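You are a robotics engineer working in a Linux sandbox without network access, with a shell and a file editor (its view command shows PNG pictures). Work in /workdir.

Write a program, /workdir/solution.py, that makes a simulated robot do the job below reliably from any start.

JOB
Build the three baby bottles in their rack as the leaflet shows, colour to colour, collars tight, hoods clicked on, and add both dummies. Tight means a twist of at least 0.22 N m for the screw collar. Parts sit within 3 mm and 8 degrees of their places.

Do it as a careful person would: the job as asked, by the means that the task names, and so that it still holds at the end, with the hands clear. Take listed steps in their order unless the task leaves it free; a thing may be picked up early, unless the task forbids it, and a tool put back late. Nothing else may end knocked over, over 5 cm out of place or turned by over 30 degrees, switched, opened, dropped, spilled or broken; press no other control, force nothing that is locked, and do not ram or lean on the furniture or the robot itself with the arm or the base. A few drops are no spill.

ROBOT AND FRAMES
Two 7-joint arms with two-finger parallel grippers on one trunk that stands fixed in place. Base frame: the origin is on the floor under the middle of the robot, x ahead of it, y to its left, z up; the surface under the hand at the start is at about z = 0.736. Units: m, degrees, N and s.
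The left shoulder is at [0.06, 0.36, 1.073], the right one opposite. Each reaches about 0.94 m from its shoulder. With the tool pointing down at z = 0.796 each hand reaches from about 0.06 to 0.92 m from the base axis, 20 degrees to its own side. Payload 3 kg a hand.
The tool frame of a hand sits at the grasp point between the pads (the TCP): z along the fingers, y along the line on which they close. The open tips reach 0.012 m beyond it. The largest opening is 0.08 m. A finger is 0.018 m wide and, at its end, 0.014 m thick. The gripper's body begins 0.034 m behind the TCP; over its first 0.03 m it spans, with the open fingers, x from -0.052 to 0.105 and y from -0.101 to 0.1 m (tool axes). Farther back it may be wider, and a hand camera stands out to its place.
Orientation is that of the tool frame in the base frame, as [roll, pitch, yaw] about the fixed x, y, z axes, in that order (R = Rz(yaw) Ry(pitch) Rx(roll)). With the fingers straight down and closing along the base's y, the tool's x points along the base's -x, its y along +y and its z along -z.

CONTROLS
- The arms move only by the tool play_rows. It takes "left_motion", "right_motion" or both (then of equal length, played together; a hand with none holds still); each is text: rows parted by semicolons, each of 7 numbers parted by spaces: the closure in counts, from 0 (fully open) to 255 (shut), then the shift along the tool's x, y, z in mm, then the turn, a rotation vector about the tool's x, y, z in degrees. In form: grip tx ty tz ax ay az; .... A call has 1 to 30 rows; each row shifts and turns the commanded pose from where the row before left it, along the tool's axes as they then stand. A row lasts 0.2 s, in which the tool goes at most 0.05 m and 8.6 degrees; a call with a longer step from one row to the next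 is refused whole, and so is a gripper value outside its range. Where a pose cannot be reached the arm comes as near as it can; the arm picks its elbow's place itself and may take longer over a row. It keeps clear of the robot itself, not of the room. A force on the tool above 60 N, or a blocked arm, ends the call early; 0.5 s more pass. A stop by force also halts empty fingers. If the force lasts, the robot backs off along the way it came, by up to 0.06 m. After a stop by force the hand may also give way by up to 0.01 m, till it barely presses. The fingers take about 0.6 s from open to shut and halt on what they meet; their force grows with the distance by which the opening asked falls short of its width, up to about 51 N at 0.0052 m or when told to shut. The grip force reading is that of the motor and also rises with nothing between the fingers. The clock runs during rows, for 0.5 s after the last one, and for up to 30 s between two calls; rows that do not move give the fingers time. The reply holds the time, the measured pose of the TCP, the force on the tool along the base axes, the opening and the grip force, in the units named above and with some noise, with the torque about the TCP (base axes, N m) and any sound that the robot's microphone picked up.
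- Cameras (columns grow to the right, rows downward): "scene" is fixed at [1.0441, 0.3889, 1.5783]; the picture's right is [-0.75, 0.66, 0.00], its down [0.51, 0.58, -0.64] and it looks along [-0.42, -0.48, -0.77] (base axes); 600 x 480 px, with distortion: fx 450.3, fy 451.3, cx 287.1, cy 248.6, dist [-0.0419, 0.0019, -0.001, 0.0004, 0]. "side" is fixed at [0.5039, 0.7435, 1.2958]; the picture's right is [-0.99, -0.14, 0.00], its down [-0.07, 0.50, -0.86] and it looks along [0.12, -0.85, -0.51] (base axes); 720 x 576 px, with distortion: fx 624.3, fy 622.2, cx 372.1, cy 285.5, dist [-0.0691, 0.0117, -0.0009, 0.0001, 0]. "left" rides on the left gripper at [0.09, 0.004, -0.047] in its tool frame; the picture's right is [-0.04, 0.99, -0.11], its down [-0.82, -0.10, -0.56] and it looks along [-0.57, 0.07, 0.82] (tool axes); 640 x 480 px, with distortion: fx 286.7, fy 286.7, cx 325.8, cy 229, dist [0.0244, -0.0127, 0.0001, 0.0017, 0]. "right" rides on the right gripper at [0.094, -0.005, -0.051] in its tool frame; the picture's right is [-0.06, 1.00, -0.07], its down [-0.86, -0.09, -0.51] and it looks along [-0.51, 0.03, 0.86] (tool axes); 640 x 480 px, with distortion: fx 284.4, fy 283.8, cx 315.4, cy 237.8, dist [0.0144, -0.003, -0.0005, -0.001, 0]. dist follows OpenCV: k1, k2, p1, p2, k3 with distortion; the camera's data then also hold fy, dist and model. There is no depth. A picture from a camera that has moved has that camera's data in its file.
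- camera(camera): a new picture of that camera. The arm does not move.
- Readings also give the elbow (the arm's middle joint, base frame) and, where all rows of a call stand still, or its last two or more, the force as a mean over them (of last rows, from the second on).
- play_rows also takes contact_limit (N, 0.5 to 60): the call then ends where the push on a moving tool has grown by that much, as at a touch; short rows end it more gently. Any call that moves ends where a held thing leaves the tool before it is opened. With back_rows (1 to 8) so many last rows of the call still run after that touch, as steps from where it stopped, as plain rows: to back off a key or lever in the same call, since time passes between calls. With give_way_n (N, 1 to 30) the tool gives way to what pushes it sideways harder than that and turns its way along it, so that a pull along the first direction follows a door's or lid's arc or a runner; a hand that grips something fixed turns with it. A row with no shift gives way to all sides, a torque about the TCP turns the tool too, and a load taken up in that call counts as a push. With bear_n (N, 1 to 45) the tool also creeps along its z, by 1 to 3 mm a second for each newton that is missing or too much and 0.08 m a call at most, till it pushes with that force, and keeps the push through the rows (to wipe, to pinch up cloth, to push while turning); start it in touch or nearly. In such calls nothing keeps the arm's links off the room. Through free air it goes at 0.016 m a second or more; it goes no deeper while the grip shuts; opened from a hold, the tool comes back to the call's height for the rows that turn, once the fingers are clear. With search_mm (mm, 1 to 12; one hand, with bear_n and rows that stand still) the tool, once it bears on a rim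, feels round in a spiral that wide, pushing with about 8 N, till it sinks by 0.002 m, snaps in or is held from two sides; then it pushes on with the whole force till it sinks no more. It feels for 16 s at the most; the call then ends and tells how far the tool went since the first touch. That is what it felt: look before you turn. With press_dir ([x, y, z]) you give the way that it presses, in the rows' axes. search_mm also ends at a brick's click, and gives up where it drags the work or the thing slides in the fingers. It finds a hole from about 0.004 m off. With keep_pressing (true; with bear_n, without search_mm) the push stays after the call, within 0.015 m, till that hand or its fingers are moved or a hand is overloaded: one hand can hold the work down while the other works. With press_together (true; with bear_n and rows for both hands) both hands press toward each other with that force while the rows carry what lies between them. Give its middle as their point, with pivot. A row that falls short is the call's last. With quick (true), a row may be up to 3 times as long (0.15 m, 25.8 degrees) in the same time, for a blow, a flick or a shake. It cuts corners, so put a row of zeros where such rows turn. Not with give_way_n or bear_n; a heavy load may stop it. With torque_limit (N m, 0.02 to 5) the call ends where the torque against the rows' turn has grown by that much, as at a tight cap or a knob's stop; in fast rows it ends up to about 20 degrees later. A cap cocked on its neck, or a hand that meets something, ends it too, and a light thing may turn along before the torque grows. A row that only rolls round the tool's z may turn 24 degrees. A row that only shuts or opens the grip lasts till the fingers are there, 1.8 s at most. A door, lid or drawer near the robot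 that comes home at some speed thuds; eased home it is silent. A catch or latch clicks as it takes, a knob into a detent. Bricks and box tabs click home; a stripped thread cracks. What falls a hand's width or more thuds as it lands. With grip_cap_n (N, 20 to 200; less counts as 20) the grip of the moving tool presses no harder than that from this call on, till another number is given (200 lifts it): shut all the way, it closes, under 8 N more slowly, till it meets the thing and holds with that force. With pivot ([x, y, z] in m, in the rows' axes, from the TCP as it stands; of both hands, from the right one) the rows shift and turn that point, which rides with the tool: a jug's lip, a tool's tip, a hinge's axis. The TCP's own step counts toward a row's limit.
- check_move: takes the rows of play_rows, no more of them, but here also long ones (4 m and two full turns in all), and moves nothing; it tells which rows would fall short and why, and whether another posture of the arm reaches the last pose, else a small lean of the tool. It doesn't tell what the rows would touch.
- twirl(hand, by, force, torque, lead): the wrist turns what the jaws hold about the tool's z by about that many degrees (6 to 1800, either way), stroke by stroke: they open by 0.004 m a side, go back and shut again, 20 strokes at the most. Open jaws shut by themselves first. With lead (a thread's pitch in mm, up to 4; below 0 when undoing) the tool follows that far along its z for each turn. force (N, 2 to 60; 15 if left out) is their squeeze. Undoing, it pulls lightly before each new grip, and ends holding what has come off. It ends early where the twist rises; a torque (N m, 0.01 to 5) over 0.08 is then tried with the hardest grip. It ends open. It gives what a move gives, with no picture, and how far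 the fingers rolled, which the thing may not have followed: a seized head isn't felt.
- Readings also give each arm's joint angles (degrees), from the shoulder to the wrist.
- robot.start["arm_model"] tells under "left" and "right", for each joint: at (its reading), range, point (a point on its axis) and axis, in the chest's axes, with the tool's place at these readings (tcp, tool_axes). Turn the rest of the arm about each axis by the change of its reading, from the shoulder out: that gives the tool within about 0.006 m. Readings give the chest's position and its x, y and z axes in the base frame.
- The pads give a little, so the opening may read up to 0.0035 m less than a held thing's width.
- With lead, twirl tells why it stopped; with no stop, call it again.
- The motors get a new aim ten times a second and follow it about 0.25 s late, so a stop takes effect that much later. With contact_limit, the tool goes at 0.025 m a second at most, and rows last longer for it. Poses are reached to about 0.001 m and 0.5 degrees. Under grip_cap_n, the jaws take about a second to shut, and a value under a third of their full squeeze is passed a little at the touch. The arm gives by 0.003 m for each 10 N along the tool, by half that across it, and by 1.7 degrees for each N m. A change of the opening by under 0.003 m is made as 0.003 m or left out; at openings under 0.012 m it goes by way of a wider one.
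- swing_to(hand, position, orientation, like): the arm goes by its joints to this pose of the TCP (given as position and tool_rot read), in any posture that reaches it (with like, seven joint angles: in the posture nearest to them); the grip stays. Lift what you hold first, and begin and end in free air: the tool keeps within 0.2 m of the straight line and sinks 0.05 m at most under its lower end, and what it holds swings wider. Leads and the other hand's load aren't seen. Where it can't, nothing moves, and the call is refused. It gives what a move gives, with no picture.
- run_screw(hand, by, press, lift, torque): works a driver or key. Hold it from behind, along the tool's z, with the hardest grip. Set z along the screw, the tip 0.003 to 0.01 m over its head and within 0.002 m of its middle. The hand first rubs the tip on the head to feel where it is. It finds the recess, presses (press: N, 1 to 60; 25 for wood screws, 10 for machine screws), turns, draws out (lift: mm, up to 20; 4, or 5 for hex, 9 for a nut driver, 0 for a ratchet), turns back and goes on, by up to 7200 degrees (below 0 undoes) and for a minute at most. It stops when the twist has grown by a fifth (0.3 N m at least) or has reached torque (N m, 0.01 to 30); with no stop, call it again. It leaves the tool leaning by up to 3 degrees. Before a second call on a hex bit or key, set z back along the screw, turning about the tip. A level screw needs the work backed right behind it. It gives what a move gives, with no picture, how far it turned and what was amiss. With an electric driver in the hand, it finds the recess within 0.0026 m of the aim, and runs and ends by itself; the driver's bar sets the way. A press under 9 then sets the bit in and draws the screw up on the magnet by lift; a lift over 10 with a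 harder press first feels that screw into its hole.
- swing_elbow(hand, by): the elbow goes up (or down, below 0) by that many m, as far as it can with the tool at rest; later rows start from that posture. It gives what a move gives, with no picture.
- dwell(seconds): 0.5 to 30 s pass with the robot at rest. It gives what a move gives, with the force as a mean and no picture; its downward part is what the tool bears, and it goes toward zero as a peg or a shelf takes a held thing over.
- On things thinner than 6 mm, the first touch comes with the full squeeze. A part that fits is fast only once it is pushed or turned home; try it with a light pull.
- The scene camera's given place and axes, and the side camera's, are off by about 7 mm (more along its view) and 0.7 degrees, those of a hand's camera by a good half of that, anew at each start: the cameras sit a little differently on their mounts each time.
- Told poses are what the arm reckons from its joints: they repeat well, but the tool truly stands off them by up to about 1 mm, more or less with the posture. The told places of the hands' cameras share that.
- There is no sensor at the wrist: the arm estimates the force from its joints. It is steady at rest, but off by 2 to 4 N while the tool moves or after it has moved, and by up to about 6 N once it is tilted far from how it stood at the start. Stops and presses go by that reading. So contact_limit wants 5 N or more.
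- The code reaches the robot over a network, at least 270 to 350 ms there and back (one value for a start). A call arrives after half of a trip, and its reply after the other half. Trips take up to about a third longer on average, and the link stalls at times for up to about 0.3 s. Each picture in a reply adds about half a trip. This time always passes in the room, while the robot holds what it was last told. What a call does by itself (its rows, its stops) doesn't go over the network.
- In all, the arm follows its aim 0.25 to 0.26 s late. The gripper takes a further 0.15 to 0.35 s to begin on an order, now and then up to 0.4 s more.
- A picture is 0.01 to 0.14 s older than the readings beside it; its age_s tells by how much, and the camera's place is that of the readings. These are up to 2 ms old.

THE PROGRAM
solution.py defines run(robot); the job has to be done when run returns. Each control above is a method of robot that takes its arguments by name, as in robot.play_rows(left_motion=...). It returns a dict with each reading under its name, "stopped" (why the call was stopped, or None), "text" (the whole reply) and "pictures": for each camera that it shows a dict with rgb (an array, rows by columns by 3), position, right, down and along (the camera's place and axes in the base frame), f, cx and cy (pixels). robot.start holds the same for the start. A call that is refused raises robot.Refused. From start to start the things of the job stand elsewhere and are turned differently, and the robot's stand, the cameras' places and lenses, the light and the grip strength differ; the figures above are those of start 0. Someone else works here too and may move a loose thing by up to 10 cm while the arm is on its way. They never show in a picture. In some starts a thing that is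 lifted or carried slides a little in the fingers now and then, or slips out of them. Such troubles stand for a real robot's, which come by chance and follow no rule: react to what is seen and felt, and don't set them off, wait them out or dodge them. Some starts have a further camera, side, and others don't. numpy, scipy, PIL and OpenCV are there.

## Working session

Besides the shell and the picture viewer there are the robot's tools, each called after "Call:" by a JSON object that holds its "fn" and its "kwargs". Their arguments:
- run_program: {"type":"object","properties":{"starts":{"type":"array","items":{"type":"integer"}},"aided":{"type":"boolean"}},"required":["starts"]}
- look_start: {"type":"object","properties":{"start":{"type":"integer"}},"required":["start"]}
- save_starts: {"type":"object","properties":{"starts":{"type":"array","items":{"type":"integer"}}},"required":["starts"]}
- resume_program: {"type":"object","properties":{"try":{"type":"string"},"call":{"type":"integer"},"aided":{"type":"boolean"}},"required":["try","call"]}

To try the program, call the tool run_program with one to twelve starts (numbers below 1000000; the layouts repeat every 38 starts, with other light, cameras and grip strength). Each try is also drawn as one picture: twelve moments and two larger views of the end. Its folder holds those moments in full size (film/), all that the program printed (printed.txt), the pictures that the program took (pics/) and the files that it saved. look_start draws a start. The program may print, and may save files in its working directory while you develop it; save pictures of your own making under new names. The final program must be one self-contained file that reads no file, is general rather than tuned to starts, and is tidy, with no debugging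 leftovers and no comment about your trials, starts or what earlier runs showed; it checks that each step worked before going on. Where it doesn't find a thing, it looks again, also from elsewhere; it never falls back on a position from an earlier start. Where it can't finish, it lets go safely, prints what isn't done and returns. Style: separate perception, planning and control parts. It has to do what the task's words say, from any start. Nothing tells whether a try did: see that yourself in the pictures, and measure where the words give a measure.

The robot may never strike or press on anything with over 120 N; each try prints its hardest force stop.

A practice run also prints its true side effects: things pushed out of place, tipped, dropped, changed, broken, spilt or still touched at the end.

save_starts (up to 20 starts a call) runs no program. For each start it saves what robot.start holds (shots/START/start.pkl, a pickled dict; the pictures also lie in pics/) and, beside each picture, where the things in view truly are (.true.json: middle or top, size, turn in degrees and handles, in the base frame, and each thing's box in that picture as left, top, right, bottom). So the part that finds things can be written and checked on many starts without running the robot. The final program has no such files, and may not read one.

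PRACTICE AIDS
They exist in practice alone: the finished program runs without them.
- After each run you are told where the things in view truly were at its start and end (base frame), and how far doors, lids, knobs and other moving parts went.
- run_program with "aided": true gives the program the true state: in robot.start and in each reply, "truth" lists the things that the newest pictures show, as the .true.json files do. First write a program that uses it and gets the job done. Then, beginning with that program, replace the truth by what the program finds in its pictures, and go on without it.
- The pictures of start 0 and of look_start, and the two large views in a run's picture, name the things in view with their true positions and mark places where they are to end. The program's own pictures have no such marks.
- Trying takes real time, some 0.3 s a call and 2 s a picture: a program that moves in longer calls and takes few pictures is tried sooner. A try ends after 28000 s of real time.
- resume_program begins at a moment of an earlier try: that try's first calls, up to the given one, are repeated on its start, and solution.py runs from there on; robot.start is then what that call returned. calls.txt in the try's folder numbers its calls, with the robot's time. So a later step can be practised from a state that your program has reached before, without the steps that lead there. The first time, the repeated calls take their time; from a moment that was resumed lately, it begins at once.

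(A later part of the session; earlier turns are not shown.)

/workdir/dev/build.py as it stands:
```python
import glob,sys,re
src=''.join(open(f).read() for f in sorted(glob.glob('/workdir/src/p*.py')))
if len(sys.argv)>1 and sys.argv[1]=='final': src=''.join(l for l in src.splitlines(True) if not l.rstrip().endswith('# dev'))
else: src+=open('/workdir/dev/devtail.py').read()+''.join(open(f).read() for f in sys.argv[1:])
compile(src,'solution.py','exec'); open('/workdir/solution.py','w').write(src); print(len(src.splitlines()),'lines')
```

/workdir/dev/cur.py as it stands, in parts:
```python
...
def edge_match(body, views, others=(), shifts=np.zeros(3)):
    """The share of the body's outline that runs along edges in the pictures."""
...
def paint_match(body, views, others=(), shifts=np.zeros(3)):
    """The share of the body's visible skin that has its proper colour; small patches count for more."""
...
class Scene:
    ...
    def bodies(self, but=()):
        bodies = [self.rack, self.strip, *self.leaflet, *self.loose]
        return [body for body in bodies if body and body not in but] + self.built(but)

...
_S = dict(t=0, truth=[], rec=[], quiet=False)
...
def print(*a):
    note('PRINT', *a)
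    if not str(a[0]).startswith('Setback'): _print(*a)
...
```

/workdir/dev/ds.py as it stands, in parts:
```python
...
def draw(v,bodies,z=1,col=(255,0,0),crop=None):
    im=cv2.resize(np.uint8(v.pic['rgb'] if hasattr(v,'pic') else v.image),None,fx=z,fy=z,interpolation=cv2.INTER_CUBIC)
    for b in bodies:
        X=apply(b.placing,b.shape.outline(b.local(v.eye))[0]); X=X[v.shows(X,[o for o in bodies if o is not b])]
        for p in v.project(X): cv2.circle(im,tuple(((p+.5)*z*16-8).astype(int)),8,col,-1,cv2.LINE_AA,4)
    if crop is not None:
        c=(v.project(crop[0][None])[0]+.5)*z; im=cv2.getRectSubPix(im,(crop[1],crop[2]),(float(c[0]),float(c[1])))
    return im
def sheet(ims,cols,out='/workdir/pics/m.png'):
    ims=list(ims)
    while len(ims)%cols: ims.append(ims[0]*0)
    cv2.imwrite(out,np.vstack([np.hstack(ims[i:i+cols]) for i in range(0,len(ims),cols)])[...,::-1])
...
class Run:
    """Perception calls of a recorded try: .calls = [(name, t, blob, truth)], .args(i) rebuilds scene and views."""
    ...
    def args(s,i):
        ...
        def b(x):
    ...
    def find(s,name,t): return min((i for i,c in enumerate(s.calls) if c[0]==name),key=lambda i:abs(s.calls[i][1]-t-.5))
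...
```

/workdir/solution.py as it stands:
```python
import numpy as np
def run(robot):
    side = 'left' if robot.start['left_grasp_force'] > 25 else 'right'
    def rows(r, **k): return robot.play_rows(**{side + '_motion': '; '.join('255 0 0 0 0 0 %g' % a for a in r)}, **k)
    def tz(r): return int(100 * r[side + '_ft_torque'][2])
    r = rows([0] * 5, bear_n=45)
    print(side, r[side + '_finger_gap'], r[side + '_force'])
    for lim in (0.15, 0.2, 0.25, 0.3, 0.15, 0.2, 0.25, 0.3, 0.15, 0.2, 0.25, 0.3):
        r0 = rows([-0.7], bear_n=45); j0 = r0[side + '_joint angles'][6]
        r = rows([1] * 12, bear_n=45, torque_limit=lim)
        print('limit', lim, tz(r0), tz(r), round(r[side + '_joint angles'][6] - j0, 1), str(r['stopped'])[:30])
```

```bash
cd /workdir; cat src/p1c_find.py
```

```text
def best_views(views, point, others=(), count=5):
    showing = [view for view in views if view.shows(point[None], others)[0]]
    return sorted(showing, key=lambda view: norm(view.eye - point))[:count]


def find_leaflet(chart, level):
    """The leaflet's two boards, from the gap that they leave in the bare table."""
    bare = chart.bare(level)
    beside = np.vstack([patch((5, 60), (215, 260)), patch((5, 60), (-260, -215))])
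    foot = chart.best_place([(bare, patch((-30, -5), (-200, 200))), (bare, beside),
                             (-2 * bare, patch((5, 60), (-210, 210)))], range(-50, 51, 2), level)

    def build(values):
        return Body("leaflet", foot @ shift(*values[:2]) @ turn("z", values[2]) @ turn("y", -LEAFLET_LEAN), 1 + values[3])

    front = fit(build, [10, 10, 3, 0.08], chart.views, (20, 20, 12, 8, 4, 2))
    ridge = frame(apply(front.placing, [[305, 0, 0]])[0])
    return [front, front.moved(ridge @ turn("z", 180) @ np.linalg.inv(ridge))]


def find_strip(chart, level, scale):
    bare = chart.bare(level)
    pose = chart.best_place([(bare, border(140 * scale, 29 * scale)), (-bare, scale * patch((-137, 137), (-26, 26)))],
                            range(0, 180, 3), level)
    views = best_views(chart.views, pose[:3, 3])
    return max((refine(Body("strip", pose @ turn("z", yaw), scale), [5, 5, 0, 0, 0, 2], views, (4, 3, 2, 1))
                for yaw in (0, 180)), key=lambda strip: edge_match(strip, views))


def centred(part, tilt, azimuth, point):
    """The tilted part with the middle of its coloured portion at the point."""
    part = replace(part, pose=turn("z", azimuth) @ turn("y", tilt))
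    return part.moved(frame(point - part.points[np.isin(part.shape.paints, (OWN, PALE, part.colour))].mean(0)))


def resting(body, level):
    return body.moved(shift(z=level - body.points[:, 2].min()))


def attitudes(tilts, spacing):
    return [(tilt, azimuth) for tilt in tilts for azimuth in evenly(0, 360, spacing / (np.sin(np.radians(tilt)) + 1e-3))]


def best_pose(part, point, level, stance, views, others):
    """The likeness and pose of the part if it stands, lies or leans at the point."""
    if stance == "leans":
        guesses = [centred(part, *attitude, point) for attitude in attitudes(range(0, 181, 20), 20)]
        distance, lifts = 14, range(-15, 16, 5)
    else:
        tilts = [0] if stance == "stands" else FALLEN_TILTS[part.kind]
        guesses = [resting(centred(part, *attitude, point), level) for attitude in attitudes(tilts, 14)]
        distance, lifts = 28 if part.kind == "bottle" else 18, (0, PLATE)
    ranked = sorted((slid(guess, distance, lifts, views, others) for guess in guesses), key=lambda entry: -entry[0])
    bodies = [ranked[0][1]]
    for score, guess in ranked[:3 + 3 * (stance == "leans")]:
        if score > max(0.1, 0.7 * ranked[0][0]):
            free = stance == "leans" or is_fallen(guess)
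            bodies.append(refine(guess, [5, 5, 2 + 3 * free, *3 * [12 * free]], views, (3, 3, 2, 1)[not free:], others))
    return max(((likeness(body, views, others) * min(1, 2.2 * exposure(body, views, others)), body) for body in bodies),
               key=lambda entry: entry[0])


def is_fallen(body):
    return bool(5 < tilt_of(body.pose) < 175)


def gap_between(body, point):
    """How far the point lies outside the body."""
    ways = body.local(point) - body.shape.points
    nearest = norm(ways).argmin()
    return norm(ways[nearest]) * (unit(ways[nearest]) @ body.shape.normals[nearest] > -0.7)


def is_possible(body, level, views, others):
    """Whether the body rests on the table or on one of the others, and is not just a portion of one."""
    if any(gap_between(other, body.centre) < 4 for other in others if other.colour == body.colour or other.kind == "bottle"):
        return False
    points = body.points
    if points[:, 2].min() < level + 5:
        return points[:, 2].min() > level - 8
    bearers = [other for other in others if any(gap_between(other, point) < 8 for point in points[::5])]
    return bool(bearers) and all(covers(body, other, views, others) for other in bearers if other.kind == "bottle")


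def levelled(body):
    """The same turned part, spun about its axis until its y axis is level, and plumb if it nearly is."""
    axis, tilt = body.pose[:3, 2], tilt_of(body.pose)
    azimuth, tilt = (np.degrees(np.arctan2(axis[1], axis[0])), tilt) if is_fallen(body) else (0, 180 * (tilt > 90))
    turned = replace(body, pose=turn("z", azimuth) @ turn("y", tilt))
    return turned.moved(frame(body.centre - turned.centre))


def unexplained(peaks, colour, others, ceiling):
    """The blobs of that colour which belong to none of the others and don't float; those that stand alone come first."""
    ranked = []
    for strength, point in peaks:
        gaps = {other: gap_between(other, point) for other in others}
        near = [other for other in others if gaps[other] < 11 and other.kind not in ("strip", "rack")]
        borne = point[2] < ceiling or any(gaps[other] < 50 for other in others if other.kind != "leaflet")
        if borne and not any(other.colour in (colour, ANY) or other.kind == "bottle" and gaps[other] < 4 for other in near):
            ranked.append((strength * (0.6 if near else 1), point))
    return [point for _, point in sorted(ranked, key=lambda entry: -entry[0])]


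def find_parts(wanted, chart, level, known, refuted=(), least=CONVINCING):
    """Those of the wanted parts that the chart's views show, beside the known things."""
    wanted, found, matches = list(wanted), [], []
    leaflet = [body for body in known if body.kind == "leaflet"]
    peaks = {colour: [peak for peak in blobs if len(best_views(chart.views, peak[1], leaflet)) > 1][:60]
             for colour, blobs in chart.peaks(level, {part.colour for part in wanted}).items()}
    for stance, count, doubt, needed in (("stands", 20, 0, 0.42), ("lies", 7, 0.03, 0.42), ("leans", 4, 0.08, least)):
        others = known + found
        for part in {part.name: part for part in wanted}.values():
            points = unexplained(peaks[part.colour], part.colour, others, level + part.shape.height + 25)
            for point in [point for point in points if stance == "leans" or point[2] < level + 90][:count]:
                views = best_views(chart.views, point, leaflet)
                score, body = best_pose(part, point, level, stance, views, others)
                matches.append((score - doubt - 0.15 * sum(norm(body.centre - old.centre) < 15 for old in refuted), body, views))
        for score, body, views in sorted(matches, key=lambda match: -match[0]):
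            same = [part for part in wanted if part.name == body.name]
            apart = all(norm(body.centre - other.centre) > 25 for other in found)
            if same and score > needed and apart and is_possible(body, level, views, known + found):
                wanted.remove(same[0])
                found.append(levelled(body))
                note("found", body.name, body.centre, tilt_of(body.pose), score, stance, true_off(body, np.eye(4)))  # dev
    return found


def find_walls(chart, level):
    """Points on the walls that may rise behind the table's far and left edges."""
    patches, _ = ndimage.label(ndimage.binary_opening(chart.bare(level) > 0.5, iterations=2))
    table = chart.cells[patches == np.bincount(patches[patches > 0]).argmax()]
    corners = cv2.convexHull(np.float32(table))[:, 0]
    return np.array([(*(start + share * (end - start)), level + height)
                     for start, end in zip(corners, np.roll(corners, -1, 0)) if unit(end - start) @ [-1, 1] > 0.3
                     for share in evenly(0, 1, 30 / norm(end - start)) for height in range(15, 600, 30)])


@dataclass(eq=False)
class Step:
    """One part to add: its place on the rack and the steps that it rests on."""
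    kind: str
    colour: int
    spot: tuple
    below: list
    label: str
    placed: bool = False
    done: bool = False


def leaflet_steps():
    steps = []
    for kind in ("bottle", "vent", "teat", "collar", "hood"):
        for colour, spot in RINGS.items():
            steps.append(Step(kind, PAINTS.get(kind, colour), spot, [step for step in steps if step.spot == spot],
                              f"the {kind} at the {COLOUR_NAMES[colour]}ring"))
    return steps + [Step("dummy", PINK, spot, [], f"dummy {number}") for number, spot in enumerate(POSTS, 1)]


class Scene:
    """What is where, as far as the pictures have shown it."""

    def __init__(self, middle):
        self.middle, self.level = middle, TABLE_LEVEL
        self.steps, self.rack, self.leaflet, self.strip, self.loose = leaflet_steps(), None, [], None, []
        self.walls, self.free_spots = np.zeros((0, 3)), np.zeros((0, 2))
        self.refuted = []  # sightings that a close look did not bear out

    def seat(self, step):
        """The step's part as it sits once it is in place."""
        height = THREAD_START if step.kind == "collar" and not step.done else SEAT_HEIGHTS[step.kind]
        place = apply(self.rack.placing, [(*step.spot[:2], height)])[0]
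        return Body(step.kind, frame(place), self.rack.scale, step.colour)

    def built(self, but=()):
        return [self.seat(step) for step in self.steps if step.placed and step not in but]

    def bodies(self, but=()):
        bodies = [self.rack, self.strip, *self.leaflet, *self.loose]
        return [body for body in bodies if body and body not in but] + self.built(but)

    def parts_for(self, step):
        return [part for part in self.loose if (part.kind, part.colour) == (step.kind, step.colour)]

    def foreseen(self, step, offset=(0, 0, 0)):
        """The scene when that step is due, without the loose parts and with the rack slid by the offset."""
        scene = copy.copy(self)
        scene.steps, scene.loose, scene.rack = leaflet_steps(), [], self.rack.moved(frame(offset))
        for earlier in scene.steps[:self.steps.index(step)]:
            earlier.placed = earlier.done = True
        return scene

    def missing(self):
        parts = [self.seat(step) for step in self.steps if not step.placed]
        for body in self.loose:
            parts.remove(next(part for part in parts if part.name == body.name))
        return parts

    def chart(self, views):
        return Chart(views, (660, self.middle + 40), (480, 740))

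    def find_rack(self, views):
        """Balances the cameras' colours and finds the rack and the leaflet; tells whether the rack is there."""
        cameras = list(dict.fromkeys(view.camera for view in views))
        table = patch((450, 900), (-400, 450))[::3] + [0, self.middle, self.level]
        for camera in cameras:
            shades = np.vstack([view.colours(table[view.shows(table)]) for view in views if view.camera is camera])
            camera.balance(np.median(shades[shades.min(1) >= np.percentile(shades.min(1), 88)], 0), shades)
        for view in views:
            view.develop()
        chart = self.chart(views)
        rack = calibrate(spot_rack(chart, self.level), views, cameras)
        note("rack", rack.centre, rack.scale, likeness(rack, best_views(views, rack.centre)))  # dev
        if likeness(rack, best_views(views, rack.centre)) < CONVINCING:
            return False
        self.rack, self.level = rack, rack.pose[2, 3]
        self.leaflet, self.walls = find_leaflet(chart, self.level), find_walls(chart, self.level)
        return True

    def take_stock(self, views):
        """Calibrates the cameras for good and finds all the other things."""
        self.rack = calibrate(self.rack, views, list(dict.fromkeys(view.camera for view in views)))
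        self.level = self.rack.pose[2, 3]
        for view in views:
            view.develop()
        chart = self.chart(views)
        self.strip = find_strip(chart, self.level, self.rack.scale)
        inland = ndimage.binary_erosion(ndimage.binary_fill_holes(chart.bare(self.level) > 0.5), iterations=15)
        self.free_spots = chart.cells[::4, ::4][inland[::4, ::4]]
        self.loose = find_parts(self.missing(), chart, self.level, self.bodies())

    def update(self, views, least=CONVINCING):
        """Forgets what these views don't bear out, and seeks all that is missing in them."""
        chart = self.chart(views)
        if len(best_views(views, self.rack.centre)) > 1 and not self.track_rack(views):
            before = self.rack
            self.rack = replace(spot_rack(chart, self.level), scale=before.scale)
            if not self.track_rack(views):
                self.rack = before
        for part in list(self.loose):
            showing = best_views(views, part.centre, self.bodies(but=[part]))
            if len(showing) > 1:
                self.track(part, showing)
        self.review(views)
        self.loose += find_parts(self.missing(), chart, self.level, self.bodies(), self.refuted, least)

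    def review(self, views):
        """Checks the top part on each place in the rack, and whether a missing part has landed on its seat."""
        for step in self.steps[::-1]:
            seat = self.seat(step)
            on_top = all(lower.placed for lower in step.below) and not any(
                upper.placed for upper in self.steps if step in upper.below)
            showing = best_views(views, seat.at(seat.shape.height), self.bodies(but=[step, *step.below]))
            if on_top and len(showing) > 1 and (step.placed or seat.name in [part.name for part in self.missing()]):
                seen = self.sighting(step, showing)
                step.placed = self.is_seated(step, seen)
                step.done = step.placed and step.done
                if seen and not step.placed:
                    self.loose.append(seen)

    def is_seated(self, step, seen):
        if not seen:
            return False
        offset = seen.centre - self.seat(step).centre
        low, high = (-3.5, 3.5) if step.done else {"collar": (-9, 4), "hood": (-3.5, 8)}.get(step.kind, (-3.5, 3.5))
        return bool(norm(offset[:2]) < 4 and low < offset[2] < high and tilt_of(seen.pose) < 7)

    def track_rack(self, views, held=()):
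        """Follows the rack; it counts as pushed aside only if that is plain to see."""
        others = [*self.bodies(but=[self.rack]), *held]
        near = refine(self.rack, [1.5, 1.5, 1, 0, 0, 0.5], views, (2.5, 1.5, 0.7, 0.7), others)
        far = refine(self.rack, [8, 8, 1, 0, 0, 4], views, (8, 5, 3, 1.5, 0.7, 0.7), others)
        rack = far if likeness(far, views, others) > likeness(near, views, others) + 0.04 else near
        note(" rack", step_between(self.rack.pose, rack.pose)[[0, 1, 2, 5]], likeness(rack, views, others), "far" * (rack is far))  # dev
        if likeness(rack, views, others) < CONVINCING:
            return False
        self.rack = rack
        return True

    def track(self, part, views):
        """The loose part as these views show it; if they don't, it is forgotten."""
        self.loose.remove(part)
        others, swing = self.bodies(), 8 * is_fallen(part)
        seen = refine(part, [5, 5, 1, swing, swing, swing], views, (4, 2, 1, 0.5), others)
        note(" track", part.name, seen.centre - part.centre, tilt_of(seen.pose), likeness(seen, views, others))  # dev
        if likeness(seen, views, others) < CONVINCING:
            return None
        self.loose.append(levelled(seen))
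        return self.loose[-1]

    def held(self, part, view):
        """The part as it lies between the fingers, or None; it counts as shifted only if that is plain to see."""
        pads = frame(apply(view.tool, [[0, 0, 6]])[0], part.pose[:3, :3])
        sags, best, seen = (0, 5, 11, -5, 20), 0, None
        for doubt, spread, guesses in ((0, [0.1, 2, 1, 0.3, 0.1, 0], [(0, 0)]),
                                       (0.05, [0.1, 2, 4, 0.3, 0.1, 0], itertools.product(sags, [0])),
                                       (0.12, [4, 2, 4, 3, 12, 0], itertools.product(sags, (0, -15, 15)))):
            for sag, swing in guesses if best < 0.45 else ():
                guess = part.moved(pads @ turn("y", swing) @ np.linalg.inv(pads) @ shift(z=-sag))
                body = refine(guess, spread, [view], (4, 2.5, 1.5, 0.8, 0.4)[not doubt:], about=pads)
                score = likeness(body, [view]) - doubt
                if score > best:
                    best, seen = score, body
        note(" held", part.name, *((seen.centre - part.centre) @ view.tool[:3, :3], np.degrees(seen.pose[:3, 2] - part.pose[:3, 2]) @ view.tool[:3, :2], best, true_off(seen, view.tool))) if seen else None  # dev
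        return seen if best > 0.18 else None

    def offered(self, part, views):
        """The part that one hand holds out to the other, as both see it."""
        seen = refine(part, [2, 2, 2, 4, 4, 4], views, (4, 2, 1, 0.5))
        note(" offered", seen.centre - part.centre, np.degrees(seen.pose[:3, 2] - part.pose[:3, 2]), likeness(seen, views), true_off(seen, np.eye(4)))  # dev
        return seen if likeness(seen, views) > likeness(part, views) + 0.03 else part

    def aim(self, step, view, held=()):
        """Where the step's part belongs, going by the rack and by the part that it fits on; else None."""
        if not self.track_rack([view], held):
            return None
        seat = self.seat(step)
        if not step.below:
            return seat
        guide = next(lower for lower in step.below if lower.kind == GUIDES[step.kind])
        expected, others = self.seat(guide), [*self.bodies(but=[guide]), *held]
        seen = refine(expected, [1, 1, 0, 0, 0, 0], [view], (2, 1, 0.5), others)
        note(" aim", guide.kind, (seen.centre - expected.centre) @ view.tool[:3, :3], likeness(seen, [view], others), edge_match(seen, [view], others), true_off(seen, view.tool))  # dev
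        return seat.moved(frame(seen.centre - expected.centre)) if edge_match(seen, [view], others) > 0.25 else seat

    def sighting(self, step, views):
        """The step's part as it is seen on or near its seat, or None."""
        seat, others = self.seat(step), self.bodies(but=[step])
        bodies = [refine(seat.moved(shift(z=rise)), [3, 3, 3, 6, 6, 0], views, (3, 2, 1, 0.5), others) for rise in (0, 6, -6)]
        seen = max(bodies, key=lambda body: likeness(body, views, others) + 0.04 * (body is bodies[0]))
        note(" sight", seat.name, seen.centre - seat.centre, tilt_of(seen.pose), likeness(seen, views, others), true_off(seen, np.eye(4)))  # dev
        if likeness(seen, views, others) < 0.2:
            return None
        beneath = step.below[-1:]
        others = self.bodies(but=[step, *beneath])
        return levelled(seen) if all(covers(seen, self.seat(lower), views, others) for lower in beneath) else None
```

```bash
cd /workdir/dev; python3 build.py; cat ev.sh; cat ds.py; ./ev.sh 026_start19 | cut -c1-170 | tail -90
```

```text
2094 lines
#!/bin/bash
# ev.sh RUN [t0 t1]: events of a try, or all notes in a time span
if [ -n "$2" ]; then awk -v a=$2 -v b=$3 '$1>=a && $1<=b' /workdir/runs/$1/notes.txt | grep -v -E "ELBOW|out of reach.*row 1$" | cut -c1-150
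else echo "== $1"; grep -E "PRINT|HANDOVER|RELAY|DRAG|DROP|DETOUR|NO HOME|REGRIP|stopped|REFUSED| found " /workdir/runs/$1/notes.txt | awk '!(/ found / && (t=="" || $1==t) && / 0.00 /) {print} / found / && t=="" {t=$1}' | sed -E 's/PRINT Setback with (the )?/! /; s/ at the / /; s/ ring//; s/stopped in row/stop/; s/; the commanded.*//' | cut -c1-120; fi
import sys,pickle,glob,time
import numpy as np
np.set_printoptions(precision=2,suppress=True,linewidth=220)
src=''.join(open(f).read() for f in sorted(glob.glob('/workdir/src/p*.py'))); open('/workdir/dev/cur.py','w').write(src+open('/workdir/dev/devtail.py').read())
from cur import *
import cur
del print
def load(d):
    st,L,Q=pickle.load(open(d+'/log.pkl','rb'))
    cams={s:Camera(st['pictures'][s],Arm(st,s).tool) for s in('left','right')}; V=[]; T={}
    for side,tag,pic,tr in [(s,'start',st['pictures'][s],st['truth']) for s in cams]+L:
        v=View(cams[side],pic,80); v.tag=tag; v.side=side; v.pic=pic; V.append(v)
        for t in tr: T[(t['name'],tuple(np.round(np.array(t['centre'])*1000)))]=t
    out=[]
    for t in T.values():
        t=dict(t,kind=t['name'].split()[1],c=1000*np.array(t['centre']))
        if all(norm(t['c']-o['c'])>5 for o in out): out.append(t)
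    return st,cams,V,out
DIRS=sorted(glob.glob('/workdir/runs/01[56]_start*'))
def draw(v,bodies,z=1,col=(255,0,0),crop=None):
    im=cv2.resize(np.uint8(v.pic['rgb'] if hasattr(v,'pic') else v.image),None,fx=z,fy=z,interpolation=cv2.INTER_CUBIC)
    for b in bodies:
        X=apply(b.placing,b.shape.outline(b.local(v.eye))[0]); X=X[v.shows(X,[o for o in bodies if o is not b])]
        for p in v.project(X): cv2.circle(im,tuple(((p+.5)*z*16-8).astype(int)),8,col,-1,cv2.LINE_AA,4)
    if crop is not None:
        c=(v.project(crop[0][None])[0]+.5)*z; im=cv2.getRectSubPix(im,(crop[1],crop[2]),(float(c[0]),float(c[1])))
    return im
def sheet(ims,cols,out='/workdir/pics/m.png'):
    ims=list(ims)
    while len(ims)%cols: ims.append(ims[0]*0)
    cv2.imwrite(out,np.vstack([np.hstack(ims[i:i+cols]) for i in range(0,len(ims),cols)])[...,::-1])
def loadcal(d):
    st,cams,V,T=load(d); p,k,C=pickle.load(open(d+'/cal.pkl','rb'))
    for s,c in cams.items(): c.mount,c.gains,c.chromas=C[s]; c.chromas[:TABLE]=CHROMAS[:TABLE]
    for v in V: v.develop()
    return 500*(st['left_position'][1]+st['right_position'][1]),cams,V,T,Body('rack',p,k)

class Run:
    """Perception calls of a recorded try: .calls = [(name, t, blob, truth)], .args(i) rebuilds scene and views."""
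    def __init__(s,d):
        s.d=d=d if '/' in d else glob.glob('/workdir/runs/'+d)[0]
        s.st,s.rec=pickle.load(open(d+'/rec.pkl','rb')); s.calls,C=pickle.load(open(d+'/sights.pkl','rb')); s.cams={}; s.V={}
        for k,v in C.items(): s.cams[k]=c=Camera.__new__(Camera); vars(c).update(v); c.chromas[:TABLE]=CHROMAS[:TABLE]
        s.files=sorted([f for f in glob.glob(d+'/pics/*.png') if '/000_' not in f],key=lambda f:int(f.split('/')[-1].split('_')[0])); s.shots=[r for n,k,r in s.rec if n=='camera']
    def view(s,key):
        if key not in s.V:
            i,side,gap=key; pic=dict(s.shots[i]['pictures'][side],rgb=cv2.imread(s.files[i])[...,::-1].copy())
            if len(s.V)>30: s.V.clear()
            v=s.V[key]=View(s.cams[side],pic,gap); v.pic=pic; v.key=key; v.file=s.files[i]
        return s.V[key]
    def args(s,i):
        memo={}
        def b(x):
            if isinstance(x,dict) and '@' in x:
                if x['@']=='View': return s.view(x['key'])
                if id(x) not in memo:
                    c=getattr(cur,x['@']); memo[id(x)]=o=c.__new__(c); vars(o).update({k:b(v) for k,v in x.items() if k!='@'})
                return memo[id(x)]
            if isinstance(x,dict): return {k:b(v) for k,v in x.items()}
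            if isinstance(x,(list,tuple)): return type(x)(b(y) for y in x)
            return x
        r=b(pickle.loads(s.calls[i][2])); vars(r[0][0]).setdefault('refuted',[]); return r
    def find(s,name,t): return min((i for i,c in enumerate(s.calls) if c[0]==name),key=lambda i:abs(s.calls[i][1]-t-.5))
    def redo(s,i):
        a,k=s.args(i); return getattr(Scene,s.calls[i][0])(*a,**k)
def plan_view(sc,z=.6):
    im=np.full((int(900*z),int(1700*z),3),255,np.uint8); f=lambda p:(int((sc.middle+850-p[1])*z),int((1150-p[0])*z))
    for p in sc.free_spots: cv2.circle(im,f(p),1,(200,255,200),-1)
    for p in sc.walls: cv2.circle(im,f(p),2,(0,0,0),-1)
    for b in sc.bodies():
        for p in b.points: cv2.circle(im,f(p),0,(150,150,150) if b.colour==ANY else (0,0,255),-1)
    for b in sc.loose: cv2.putText(im,b.name,f(b.centre),0,.4,(255,0,0))
    return im
== 026_start19
 130 DROP blue bottle [678.9 -16.7 995.5] 5
 134 ! bottle blue: the part slipped out of the fingers.
 150 found blue bottle [602.7 98.1 763.3] 90.1 0.49 lies true[0.3 -2.1 0.7] t90
 150 found teat [622.4 140.1 756.3] 0.68 0.34 leans true[-0.4 -1.1 0.7] t0
 150 RELAY bottle right 46.6 -52 [520.0 2.5 793.5]
 276    >> stop 5 (left hand): the held thing left the tool
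 277 ! bottle green: the part slipped out of the fingers.
 297 found green bottle [764.1 140.6 794.9] 0.00 0.57 stands true[-0.1 -0.6 -1.9] t0
 425 DROP vent [737.5 -256.2 923.9] 3
 429 ! vent green: the part slipped out of the fingers.
 446 found vent [710.6 -246.4 750.6] 75.1 0.43 lies true[-0.6 -0.6 -0.6] t75
 492 DRAG vent right [707.7 -234.8 785.6] [0.0 -50.0 0.0] 30.0
 531 DRAG vent right [708.3 -234.8 785.0] [12.9 -48.3 0.0] 30.0
 572 DRAG vent right [708.1 -234.9 785.1] [12.9 -48.3 0.0] 30.0
 612 DRAG vent right [708.0 -235.0 785.3] [12.9 -48.3 0.0] 30.0
 653 DRAG vent right [707.6 -234.9 784.7] [12.9 -48.3 0.0] 30.0
 695 HANDOVER vent right 82.3 -80 76.0
 983 DROP green collar [664.9 -111.1 953.4] 11
 987 ! collar green: the part slipped out of the fingers.
1141 DROP blue hood [689.6 -168.2 949.3] 7
1145 ! hood blue: the part slipped out of the fingers.
1164 found blue hood [435.3 -255.8 760.8] 113.2 0.41 leans true[-1.3 0.8 -1.8] t113
1164 HANDOVER hood right 66.6 -120 113.2
1182 ! hood blue: the part is not where it was.
1197 found yellow hood [395.1 -304.6 757.4] 0.00 0.54 stands 
1272 found blue hood [434.4 -256.7 759.3] 114.1 0.22 leans true[-0.4 1.7 -0.3] t113
1272 HANDOVER hood right 93.5 -120 114.1
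1305 ! hood blue: the part is not where it was.
1399 ! hood blue: the part is nowhere to be seen.
1529 found blue hood [434.2 -256.8 759.2] 113.7 0.14 leans true[-0.2 1.8 -0.2] t113
1529 HANDOVER hood right 90.3 -120 113.7
1564 ! hood blue: the part is not where it was.
1656 ! hood blue: the part is nowhere to be seen.
1719 ! hood green: something is in the fingers' way.
1773 ! hood green: something is in the fingers' way.
1827 ! hood green: something is in the fingers' way.
1880 ! hood green: something is in the fingers' way.
1937 ! hood green: something is in the fingers' way.
1991 ! hood green: something is in the fingers' way.
2051 DROP dummy [619.7 -55.0 853.6] 18
2055 ! dummy 1: the part slipped out of the fingers.
2179 DROP teat [603.0 -135.0 900.9] 2
2183 ! teat yellow: the part slipped out of the fingers.
2203 found teat [450.4 19.8 749.6] 110.3 0.47 lies true[-1.4 0.2 -1.6] t110
2203 HANDOVER teat left 18.3 -110 110.3
2278 ! teat yellow: the other hand missed the part.
2315 found teat [467.8 -37.8 747.5] 110.6 0.57 lies true[0.2 -0.2 0.5] t110
2332 HANDOVER teat left 18.3 -100 110.7
2486 ! hood blue: the part is nowhere to be seen.
2607 ! hood blue: the part is nowhere to be seen.
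2736 ! hood blue: the part is nowhere to be seen.
2804 ! hood green: something is in the fingers' way.
2857 ! hood green: something is in the fingers' way.
2911 ! hood green: something is in the fingers' way.
3190 ! hood blue: the part is nowhere to be seen.
3288 ! hood blue: the part is nowhere to be seen.
3346 ! hood green: something is in the fingers' way.
3399 ! hood green: something is in the fingers' way.
3449 ! hood yellow: something is in the fingers' way.
3487 ! hood yellow: something is in the fingers' way.
3547 PRINT Not done: the hood blue; the hood at the green ring; the hood at the yellow ring.
```

```bash
cd /workdir; cat src/p1b_view.py
```

```text
# ----------------------------------------------------------------------------------------------
# Perception
# ----------------------------------------------------------------------------------------------

CHROMAS = np.float32([(-0.46, -0.29), (-0.22, 0.33), (0.4, 0.45), (0.39, 0.27), (0.23, -0.1), (-0.11, -0.045),
                      (0, 0), (-0.32, -0.03)])  # from BLUE to TABLE, under white light
CONVINCING = 0.28  # the likeness from which a thing counts as seen
FINGER, OUTSIDE = 1, 2  # what may cover a pixel
TABLE_LEVEL = 738  # only a first guess; the rack tells the true height


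def camera_pose(picture):
    return frame(1000 * np.array(picture["position"]),
                 squared_up(np.array([picture["right"], picture["down"], picture["along"]]).T))


def chroma(rgb):
    """Hue and saturation as a point in a plane."""
    return rgb @ np.float32([[1, 0], [-0.5, 0.866], [-0.5, -0.866]]) / (rgb.max(-1, keepdims=True) + 8)


def sample(image, pixels):
    count = pixels.size // 2
    sheet = np.resize(np.float32(pixels), (count // 64 + 1, 64, 2))
    values = cv2.remap(image, sheet, None, cv2.INTER_CUBIC, borderMode=cv2.BORDER_REPLICATE)
    return values.reshape(-1, 3)[:count].reshape(pixels.shape[:-1] + (3,))


class Camera:
    """A hand camera; its true mount and its colour cast are measured on the rack."""

    def __init__(self, picture, tool):
        self.told_mount = self.mount = np.linalg.inv(tool) @ camera_pose(picture)
        self.focal = np.array([picture["f"], picture.get("fy", picture["f"])])
        self.middle = np.array([picture["cx"], picture["cy"]])
        self.distortion = np.array(picture.get("dist", np.zeros(5)))
        self.size = np.array(picture["rgb"].shape[1::-1])
        self.gains, self.chromas = np.ones(3, np.float32), CHROMAS.copy()

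    def balance(self, white, table):
        self.gains = np.float32(white.mean() / white)
        shades = chroma(table * self.gains)
        self.chromas[TABLE] = np.median(shades[shades[:, 0] <= np.percentile(shades[:, 0], 50)], 0)

    def classify(self, image):
        """For each pixel, how likely each colour from BLUE to DARK is, from 0 to 255."""
        steps = np.arange(-100, 101) / 100
        likelihood = np.exp(-norm(combinations(steps, steps).T[:, None] - self.chromas) / 0.025)
        chances = likelihood / (likelihood.sum(1, keepdims=True) + 3e-5)
        chances = np.column_stack([chances, chances[:, GREY] + chances[:, WHITE]]).reshape(201, 201, -1)
        shade, value = np.int32(100.5 + 100 * chroma(image * self.gains)), image.max(-1)
        dark = (2.5 - 4 * value / np.median(value)).clip(0, 1)
        return np.dstack([np.uint8(255 * chances)[shade[..., 0], shade[..., 1]], np.uint8(255 * dark)])

    def project(self, points):
        flat = points[..., :2] / np.maximum(points[..., 2:], 1)
        square = np.minimum((flat ** 2).sum(-1, keepdims=True), 2.5)
        radial, skew = self.distortion[:2], self.distortion[[3, 2]]
        stretch = 1 + square * (radial[0] + square * radial[1]) + 2 * (flat.clip(-2, 2) @ skew)[..., None]
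        return (flat * stretch + square * skew) * self.focal + self.middle


def edge_layers(image):
    """For each pixel, how clearly an edge runs in each of twelve directions, from 0 to 255."""
    right, down = (cv2.Sobel(image, -1, *order, scale=0.25) for order in ((1, 0), (0, 1)))
    xx, xy, yy = (product.sum(-1) for product in (right * right, right * down, down * down))
    layers, grain = [], 25 + 3 * np.median(xx + yy)
    for cosine, sine in np.float32(revolve(1, 0, np.arange(12) * np.pi / 12)[:, :2]):
        along = xx * cosine ** 2 + 2 * xy * cosine * sine + yy * sine ** 2
        layers.append(np.uint8(255 * ((xx + yy - 4 * along) / (xx + yy + 2 * along + grain)).clip(0, 1)))
    return np.dstack(layers)


class View:
    def __init__(self, camera, picture, gap):
        self.camera, self.gap, self.fingers = camera, gap, hand_blocks(gap)[:5]
        self.tool = camera_pose(picture) @ np.linalg.inv(camera.told_mount)
        self.image = cv2.GaussianBlur(np.float32(picture["rgb"]), (0, 0), 0.7)
        self.edges = edge_layers(self.image)
        self.develop()

    def develop(self):
        """Works out what depends on the camera's calibration: the colours, and what the fingers cover."""
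        self.paints = self.camera.classify(self.image)
        self.covered = np.pad(np.zeros(self.camera.size[::-1] - 8, np.uint8), 4, constant_values=OUTSIDE)
        for block in self.fingers:
            corners = apply(np.linalg.inv(self.camera.mount), combinations(*(block.spans + [-1, 1])).T)
            cv2.fillConvexPoly(self.covered[4:-4, 4:-4], cv2.convexHull(np.int32(self.camera.project(corners) - 4)), FINGER)

    @property
    def pose(self):
        return self.tool @ self.camera.mount

    @property
    def eye(self):
        return self.pose[:3, 3]

    def project(self, points):
        pose = self.pose
        return self.camera.project((points - pose[:3, 3]) @ pose[:3, :3])

    def cells(self, pixels):
        cells = (pixels + 0.5).clip(0, self.camera.size - 1).astype(int)
        return cells[..., 1], cells[..., 0]

    def shows(self, points, others=()):
        cover = self.covered[self.cells(self.project(points))]
        shown, in_hand = cover == 0, (cover == FINGER) & (norm(points - self.tool[:3, 3]) < 45)
        if in_hand.any():
            local = apply(np.linalg.inv(self.tool), points[in_hand])
            shown[in_hand] = ~np.any([block.hides(local, self.camera.mount[:3, 3]) for block in self.fingers], 0)
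        for other in others:
            shown[shown] = ~other.hides(points[shown], self.eye)
        return shown

    def colours(self, points):
        return sample(self.image, self.project(points)).clip(0)

    def pixels_per_mm(self, point):
        return self.camera.focal[0] / max(30, (point - self.eye) @ self.pose[:3, 2])

    def outline(self, body, others):
        outline = body.shape.outline(body.local(self.eye))
        return outline[:, self.shows(apply(body.placing, outline[0]), others)]

    def edges_along(self, outline, slide=0):
        """For each outline point, slid by that many pixels: how clearly the picture has that edge, from 0 to 1."""
        pixels, ahead = self.project(outline)
        directions = np.round(np.arctan2(*(ahead - pixels).T[::-1]) * 12 / np.pi).astype(int) % 12
        return self.edges[(*self.cells(pixels + slide), directions)] / np.float32(255)

    def edges_near(self, outline, reach):
        """For each outline point: the nearest edge in the picture, its normal and its weight."""
        pixels, ahead = self.project(outline)
        along = unit(ahead - pixels)
        normals = along[:, ::-1] * [1, -1]
        offsets = np.arange(-np.ceil(2 * reach + 1.5), np.ceil(2 * reach + 1.5) + 0.1, 0.5)
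        line = pixels[:, None] + offsets[:, None] * normals[:, None]
        profile = sum(sample(self.image, line + aside * along[:, None]) for aside in (-1, 0, 1)) / 3
        slope = norm(profile[:, 2:] - profile[:, :-2])
        before, here, after = slope[:, :-2], slope[:, 1:-1], slope[:, 2:]
        merit = (here >= before) * (here > after) * here / (here + 8) * np.exp(-(offsets[2:-2] / reach) ** 2 / 2)
        best = np.arange(len(pixels)), merit.argmax(1)
        bend = np.minimum(before[best] - 2 * here[best] + after[best], -1e-3)
        offset = offsets[2:-2][best[1]] + (0.25 * (before[best] - after[best]) / bend).clip(-0.5, 0.5)
        return pixels + offset[:, None] * normals, normals, (merit[best] > 0) / (1 + 36 / (here[best] ** 2 + 1e-6))


def fit(build, spread, views, reaches, others=()):
    """The body build(values) whose outline lies best on the pictures' edges.

    The values are expected within about +-spread; reaches tells, round by round, how far to seek an edge.
    """
    spread = np.array(spread, float)
    values, nudges = np.zeros(len(spread)), np.diag(spread)[spread > 0]
    for reach in reaches:
        body, sights, trust, width = build(values), [], [], []
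        for view in views:
            outline = view.outline(body, others)
            if outline.shape[1] > 8:
                pixels = max(1, reach * view.pixels_per_mm(body.centre))
                edges, normals, weights = view.edges_near(apply(body.placing, outline), pixels)
                sights.append((view, outline[0], edges, normals))
                trust.extend(weights)
                width.extend([pixels / 2] * len(weights))
        if not sights:
            break

        def misses(trial):
            placing = build(trial).placing
            return np.concatenate([((view.project(apply(placing, points)) - edges) * normals).sum(1)
                                   for view, points, edges, normals in sights])

        miss = misses(values)
        slopes = np.array([misses(values + nudge / 100) - miss for nudge in nudges]) * 100
        step = np.zeros(len(nudges))
        for _ in range(4):
            weighted = slopes * trust / (1 + ((miss + step @ slopes) / width) ** 2)
            step = -np.linalg.solve(weighted @ slopes.T + 5 * np.eye(len(step)),
                                    weighted @ miss + 5 * values[spread > 0] / spread[spread > 0])
        values = values + step @ nudges
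    return build(values)


def refine(body, spread, views, reaches, others=(), about=None):
    """Fits the body's pose; spread bounds its shifts and turns in the frame 'about' (else round its centre)."""
    about = frame(body.centre) if about is None else about
    back = np.linalg.inv(about)
    return fit(lambda values: body.moved(about @ motion(values) @ back), spread, views, reaches, others)


def edge_match(body, views, others=(), shifts=np.zeros(3)):
    """The share of the body's outline that runs along edges in the pictures."""
    right, total = 0, 20
    for view in views:
        outline = apply(body.placing, view.outline(body, others))
        slide = view.project(body.centre + shifts) - view.project(body.centre)
        right += view.edges_along(outline, slide[..., None, :]).sum(-1)
        total += outline.shape[1]
    return right / total


def exposure(body, views, others):
    """The share of the body's outline that nothing hides."""
    return np.mean([view.outline(body, others).size / body.shape.outline(body.local(view.eye)).size for view in views])


def covers(body, beneath, views, others):
    """Whether the edges that only the body has show more clearly than those which it would hide on the thing beneath."""
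    own, hidden = [0], [0]
    for view in views:
        upper, lower = (apply(thing.placing, view.outline(thing, [other for other in others if other is not thing]))
                        for thing in (body, beneath))
        apart = norm(view.project(upper[0])[:, None] - view.project(lower[0])) > 2 * view.pixels_per_mm(body.centre)
        own.extend(view.edges_along(upper[:, apart.all(1)]))
        hidden.extend(view.edges_along(lower[:, apart.all(0) & body.hides(lower[0], view.eye)]))
    note(" covers", body.name, np.mean(own), np.mean(hidden))  # dev
    return np.mean(own) > 1.2 * np.mean(hidden)


def paint_match(body, views, others=(), shifts=np.zeros(3)):
    """The share of the body's visible skin that has its proper colour; small patches count for more."""
    right, total, points = 0, 1e-6, body.points
    paints = np.where(body.shape.paints == OWN, body.colour, body.shape.paints)
    for view in views:
        facing = (body.shape.normals * unit(body.local(view.eye) - body.shape.points)).sum(1)
        seen = np.flatnonzero((facing > 0.1) & (paints != ANY))
        seen = seen[view.shows(points[seen], [body, *others])]
        weights = facing[seen] / np.sqrt(np.bincount(paints[seen], facing[seen])[paints[seen]] + 3)
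        slide = view.project(body.centre + shifts) - view.project(body.centre)
        right += view.paints[(*view.cells(view.project(points[seen]) + slide[..., None, :]), paints[seen])] @ weights
        total += 255 * weights.sum()
    return right / total


def likeness(body, views, others=(), shifts=np.zeros(3)):
    weight = 0.5 if body.kind == "bottle" else 1  # its band is see-through and pales when seen aslant
    return edge_match(body, views, others, shifts) * paint_match(body, views, others, shifts) ** weight


def slid(body, distance, lifts, views, others=()):
    """The likeness and the body after it is slid, and raised by one of the lifts, to where it matches best."""
    steps = np.arange(-distance, distance + 0.1, 2)
    shifts = combinations(steps, steps, lifts).T
    scores = likeness(body, views, others, shifts)
    return scores.max(), body.moved(frame(shifts[scores.argmax()]))


class Chart:
    """What several views agree on over a patch of the table."""
    CELL = 5

    def __init__(self, views, middle, half_sizes):
        self.views = views
        self.cells = np.stack(np.meshgrid(*[at + np.arange(-half, half + 1, self.CELL)
                                            for at, half in zip(middle, half_sizes)], indexing="ij"), -1)

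    def votes(self, level):
        """For each cell at that height: the votes for each colour, and how many views cast them."""
        points = np.insert(self.cells.reshape(-1, 2), 2, level, 1)
        votes, voters = np.zeros((len(points), DARK + 1)), np.zeros(len(points))
        for view in self.views:
            shown = np.flatnonzero(norm(points - view.eye) < 640)
            shown = shown[view.shows(points[shown])]
            votes[shown] += view.paints[view.cells(view.project(points[shown]))] / 255
            voters[shown] += 1
        return votes.reshape(self.cells.shape[:2] + (-1,)), voters.reshape(self.cells.shape[:2] + (1,))

    def colours(self, level):
        votes, voters = self.votes(level)
        return votes / (voters + 0.5)

    def bare(self, level):
        """1 where some view has seen the bare table."""
        votes, voters = self.votes(level)
        return (votes[..., TABLE] / (0.6 + 0.25 * voters[..., 0])).clip(0, 1)

    def best_place(self, marks, yaws, level):
        """The pose at which the marks (layer, points) gather the most."""
        best = []
        for yaw in yaws:
            score = 0
            for layer, points in marks:
                stencil = np.zeros((121, 121))
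                np.add.at(stencil, tuple(np.int32(apply(turn("z", yaw), points)[:, :2].T / self.CELL + 60.5)), 1)
                score = score + cv2.filter2D(layer, -1, stencil / len(points), borderType=cv2.BORDER_CONSTANT)
            best.append((score.max(), yaw, *self.cells.reshape(-1, 2)[score.argmax()]))
        _, yaw, x, y = max(best)
        return shift(x, y, level) @ turn("z", yaw)

    def peaks(self, level, colours):
        """For each of these colours, the strength and place of its blobs, the strongest first."""
        heights = level + np.arange(8, 165, 11)
        volume, peaks = np.stack([self.colours(height) for height in heights], 2) if colours else None, {}
        for colour in colours:
            blobs = ndimage.gaussian_filter(volume[..., colour], (2.2, 2.2, 0.4) if colour <= YELLOW else (1.5, 1.5, 0.4))
            tops = np.argwhere((blobs == ndimage.maximum_filter(blobs, (7, 7, 5))) & (blobs > 0.18))
            peaks[colour] = sorted(((blobs[row, column, layer], np.append(self.cells[row, column], heights[layer]))
                                    for row, column, layer in tops), key=lambda peak: -peak[0])
        return peaks


def patch(x_span, y_span):
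    return combinations(evenly(*x_span, 5), evenly(*y_span, 5), [0]).T


def border(half_length, half_width):
    points = patch((-half_length - 15, half_length + 15), (-half_width - 15, half_width + 15))
    return points[(abs(points[:, :2]) > [half_length, half_width]).any(1)]


def spot_rack(chart, level):
    plate, rings = chart.colours(level + PLATE), chart.colours(level + 20)
    marks = [(rings[..., colour], at + revolve(np.array([[24], [28], [32]]), 0, np.arange(40) / 6.37).reshape(-1, 3))
             for colour, at in RINGS.items()]
    marks += [(plate[..., WHITE], patch((-115, 115), (-55, -10))), (plate[..., TABLE], border(135, 66))]
    return Body("rack", chart.best_place(marks, range(0, 360, 5), level))


def resized(body, values):
    return replace(body, pose=body.pose @ shift(*values[:3]) @ turn("z", values[3]), scale=body.scale + values[4])


def calibrate(rack, views, cameras):
    """Fits the rack's pose and size together with the cameras' mounts; the best of several first guesses wins."""
    def build(guess, values):
        for camera, change in zip(cameras, values[5:].reshape(-1, 6)):
            camera.mount = camera.told_mount @ motion(change)
        return resized(guess, values)

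    views, results = [view for view in views if norm(view.eye - rack.centre) < 540], []
    for level, scale in [(rack.pose[2, 3], rack.scale), *itertools.product((TABLE_LEVEL - 7, TABLE_LEVEL + 9), (0.95, 1.06))]:
        guess = replace(rack.moved(shift(z=level - rack.pose[2, 3])), scale=scale)
        fitted = fit(partial(build, guess), [10, 10, 10, 4, 0.06] + [4, 4, 6, 0.5, 0.5, 0.5] * len(cameras), views,
                     (9, 9, 6, 6, 4, 3, 2, 1.5, 1, 1))
        results.append((edge_match(fitted, views), fitted, [camera.mount for camera in cameras]))
    _, rack, mounts = max(results, key=lambda result: result[0])
    note(" calibrated", rack.centre, rack.scale, np.array([100 * result[0] for result in results]))  # dev
    for camera, mount in zip(cameras, mounts):
        camera.mount = mount
    return rack
```

```bash
cd /workdir/dev; export OMP_NUM_THREADS=1 OPENBLAS_NUM_THREADS=1; ./ev.sh 026_start19 1140 1200; cat > k1.py <<'EOF'
from ds import *
R=Run('026_start19'); cur._S['echo']=1
ims=[]
for t in (1182,1305):
    i=R.find('track',t); (sc,part,views),k=R.args(i)
    v=views[0]; print(R.calls[i][1],part.name,part.centre)
    o=sc.bodies(but=[part])
    print(edge_match(part,views,o),paint_match(part,views,o),[ (b.name,b.centre) for b in sc.loose])
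    ims.append(draw(v,sc.loose,1))
    ims.append(draw(v,sc.loose,3,crop=(part.centre,640,480)))
sheet(ims,2)
EOF
python3 k1.py
```

```text
1141    >> None heard: thud
1141 DROP blue hood [689.6 -168.2 949.3] 7
1145 PRINT Setback with the hood at the blue ring: the part slipped out of the fingers.
1164  rack [0.0 0.4 -0.2 -0.2] 0.52 
1164  track yellow hood [0.6 0.4 0.1] 0.00 0.22
1164  sight blue hood [0.3 0.2 0.0] 1.58 0.04 
1164  sight green collar [0.9 0.5 0.6] 0.74 0.55 true[-0.6 0.3 -0.6] t0
1164  covers green collar 0.54 0.13
1164  sight blue collar [0.4 -0.0 0.8] 0.29 0.51 true[-0.1 -0.5 -0.8] t0
1164  covers blue collar 0.48 0.15
1164  sight yellow bottle [0.4 -0.3 1.2] 0.16 0.37 true[-1.0 0.6 -1.0] t0
1164 found blue hood [435.3 -255.8 760.8] 113.2 0.41 leans true[-1.3 0.8 -1.8] t113
1164 HANDOVER hood right 66.6 -120 113.2
1182  track blue hood [-1.5 -0.0 0.7] 115.4 0.26
1182 PRINT Setback with the hood at the blue ring: the part is not where it was.
1197  rack [0.4 0.2 0.7 0.0] 0.57 
1197  track teat [1.3 0.2 1.3] 0.00 0.62
1197  track green hood [-3.9 -1.2 1.4] 0.00 0.55
1197  track yellow collar [0.9 0.6 1.3] 0.00 0.53
1197  track vent [-0.1 -0.4 -0.0] 0.00 0.42
1197 found yellow hood [395.1 -304.6 757.4] 0.00 0.54 stands 
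1182.4 blue hood [ 435.29 -255.82  760.81]
0.37180373 0.49950356672580426 [('dummy', array([ 506.93, -628.87,  760.05])), ('dummy', array([ 802.62, -485.23,  761.48])), ('teat', array([445.65,  -7.07, 755.39])), ('green hood', array([ 483.47, -266.28,  756.18])), ('yellow collar', array([ 465.44, -344.88,  749.11])), ('vent', array([521.39,   1.79, 770.33])), ('blue hood', array([ 435.29, -255.82,  760.81]))]
1305.3 blue hood [ 434.44 -256.65  759.34]
0.32120696 0.48673126366858216 [('dummy', array([ 507.  , -628.64,  759.68])), ('dummy', array([ 803.23, -485.15,  761.24])), ('teat', array([447.07,  -7.22, 757.2 ])), ('green hood', array([ 479.77, -267.51,  757.23])), ('yellow collar', array([ 466.51, -344.13,  750.45])), ('vent', array([521.31,   1.89, 770.31])), ('yellow hood', array([ 395.34, -304.59,  757.39])), ('blue hood', array([ 434.44, -256.65,  759.34]))]
```

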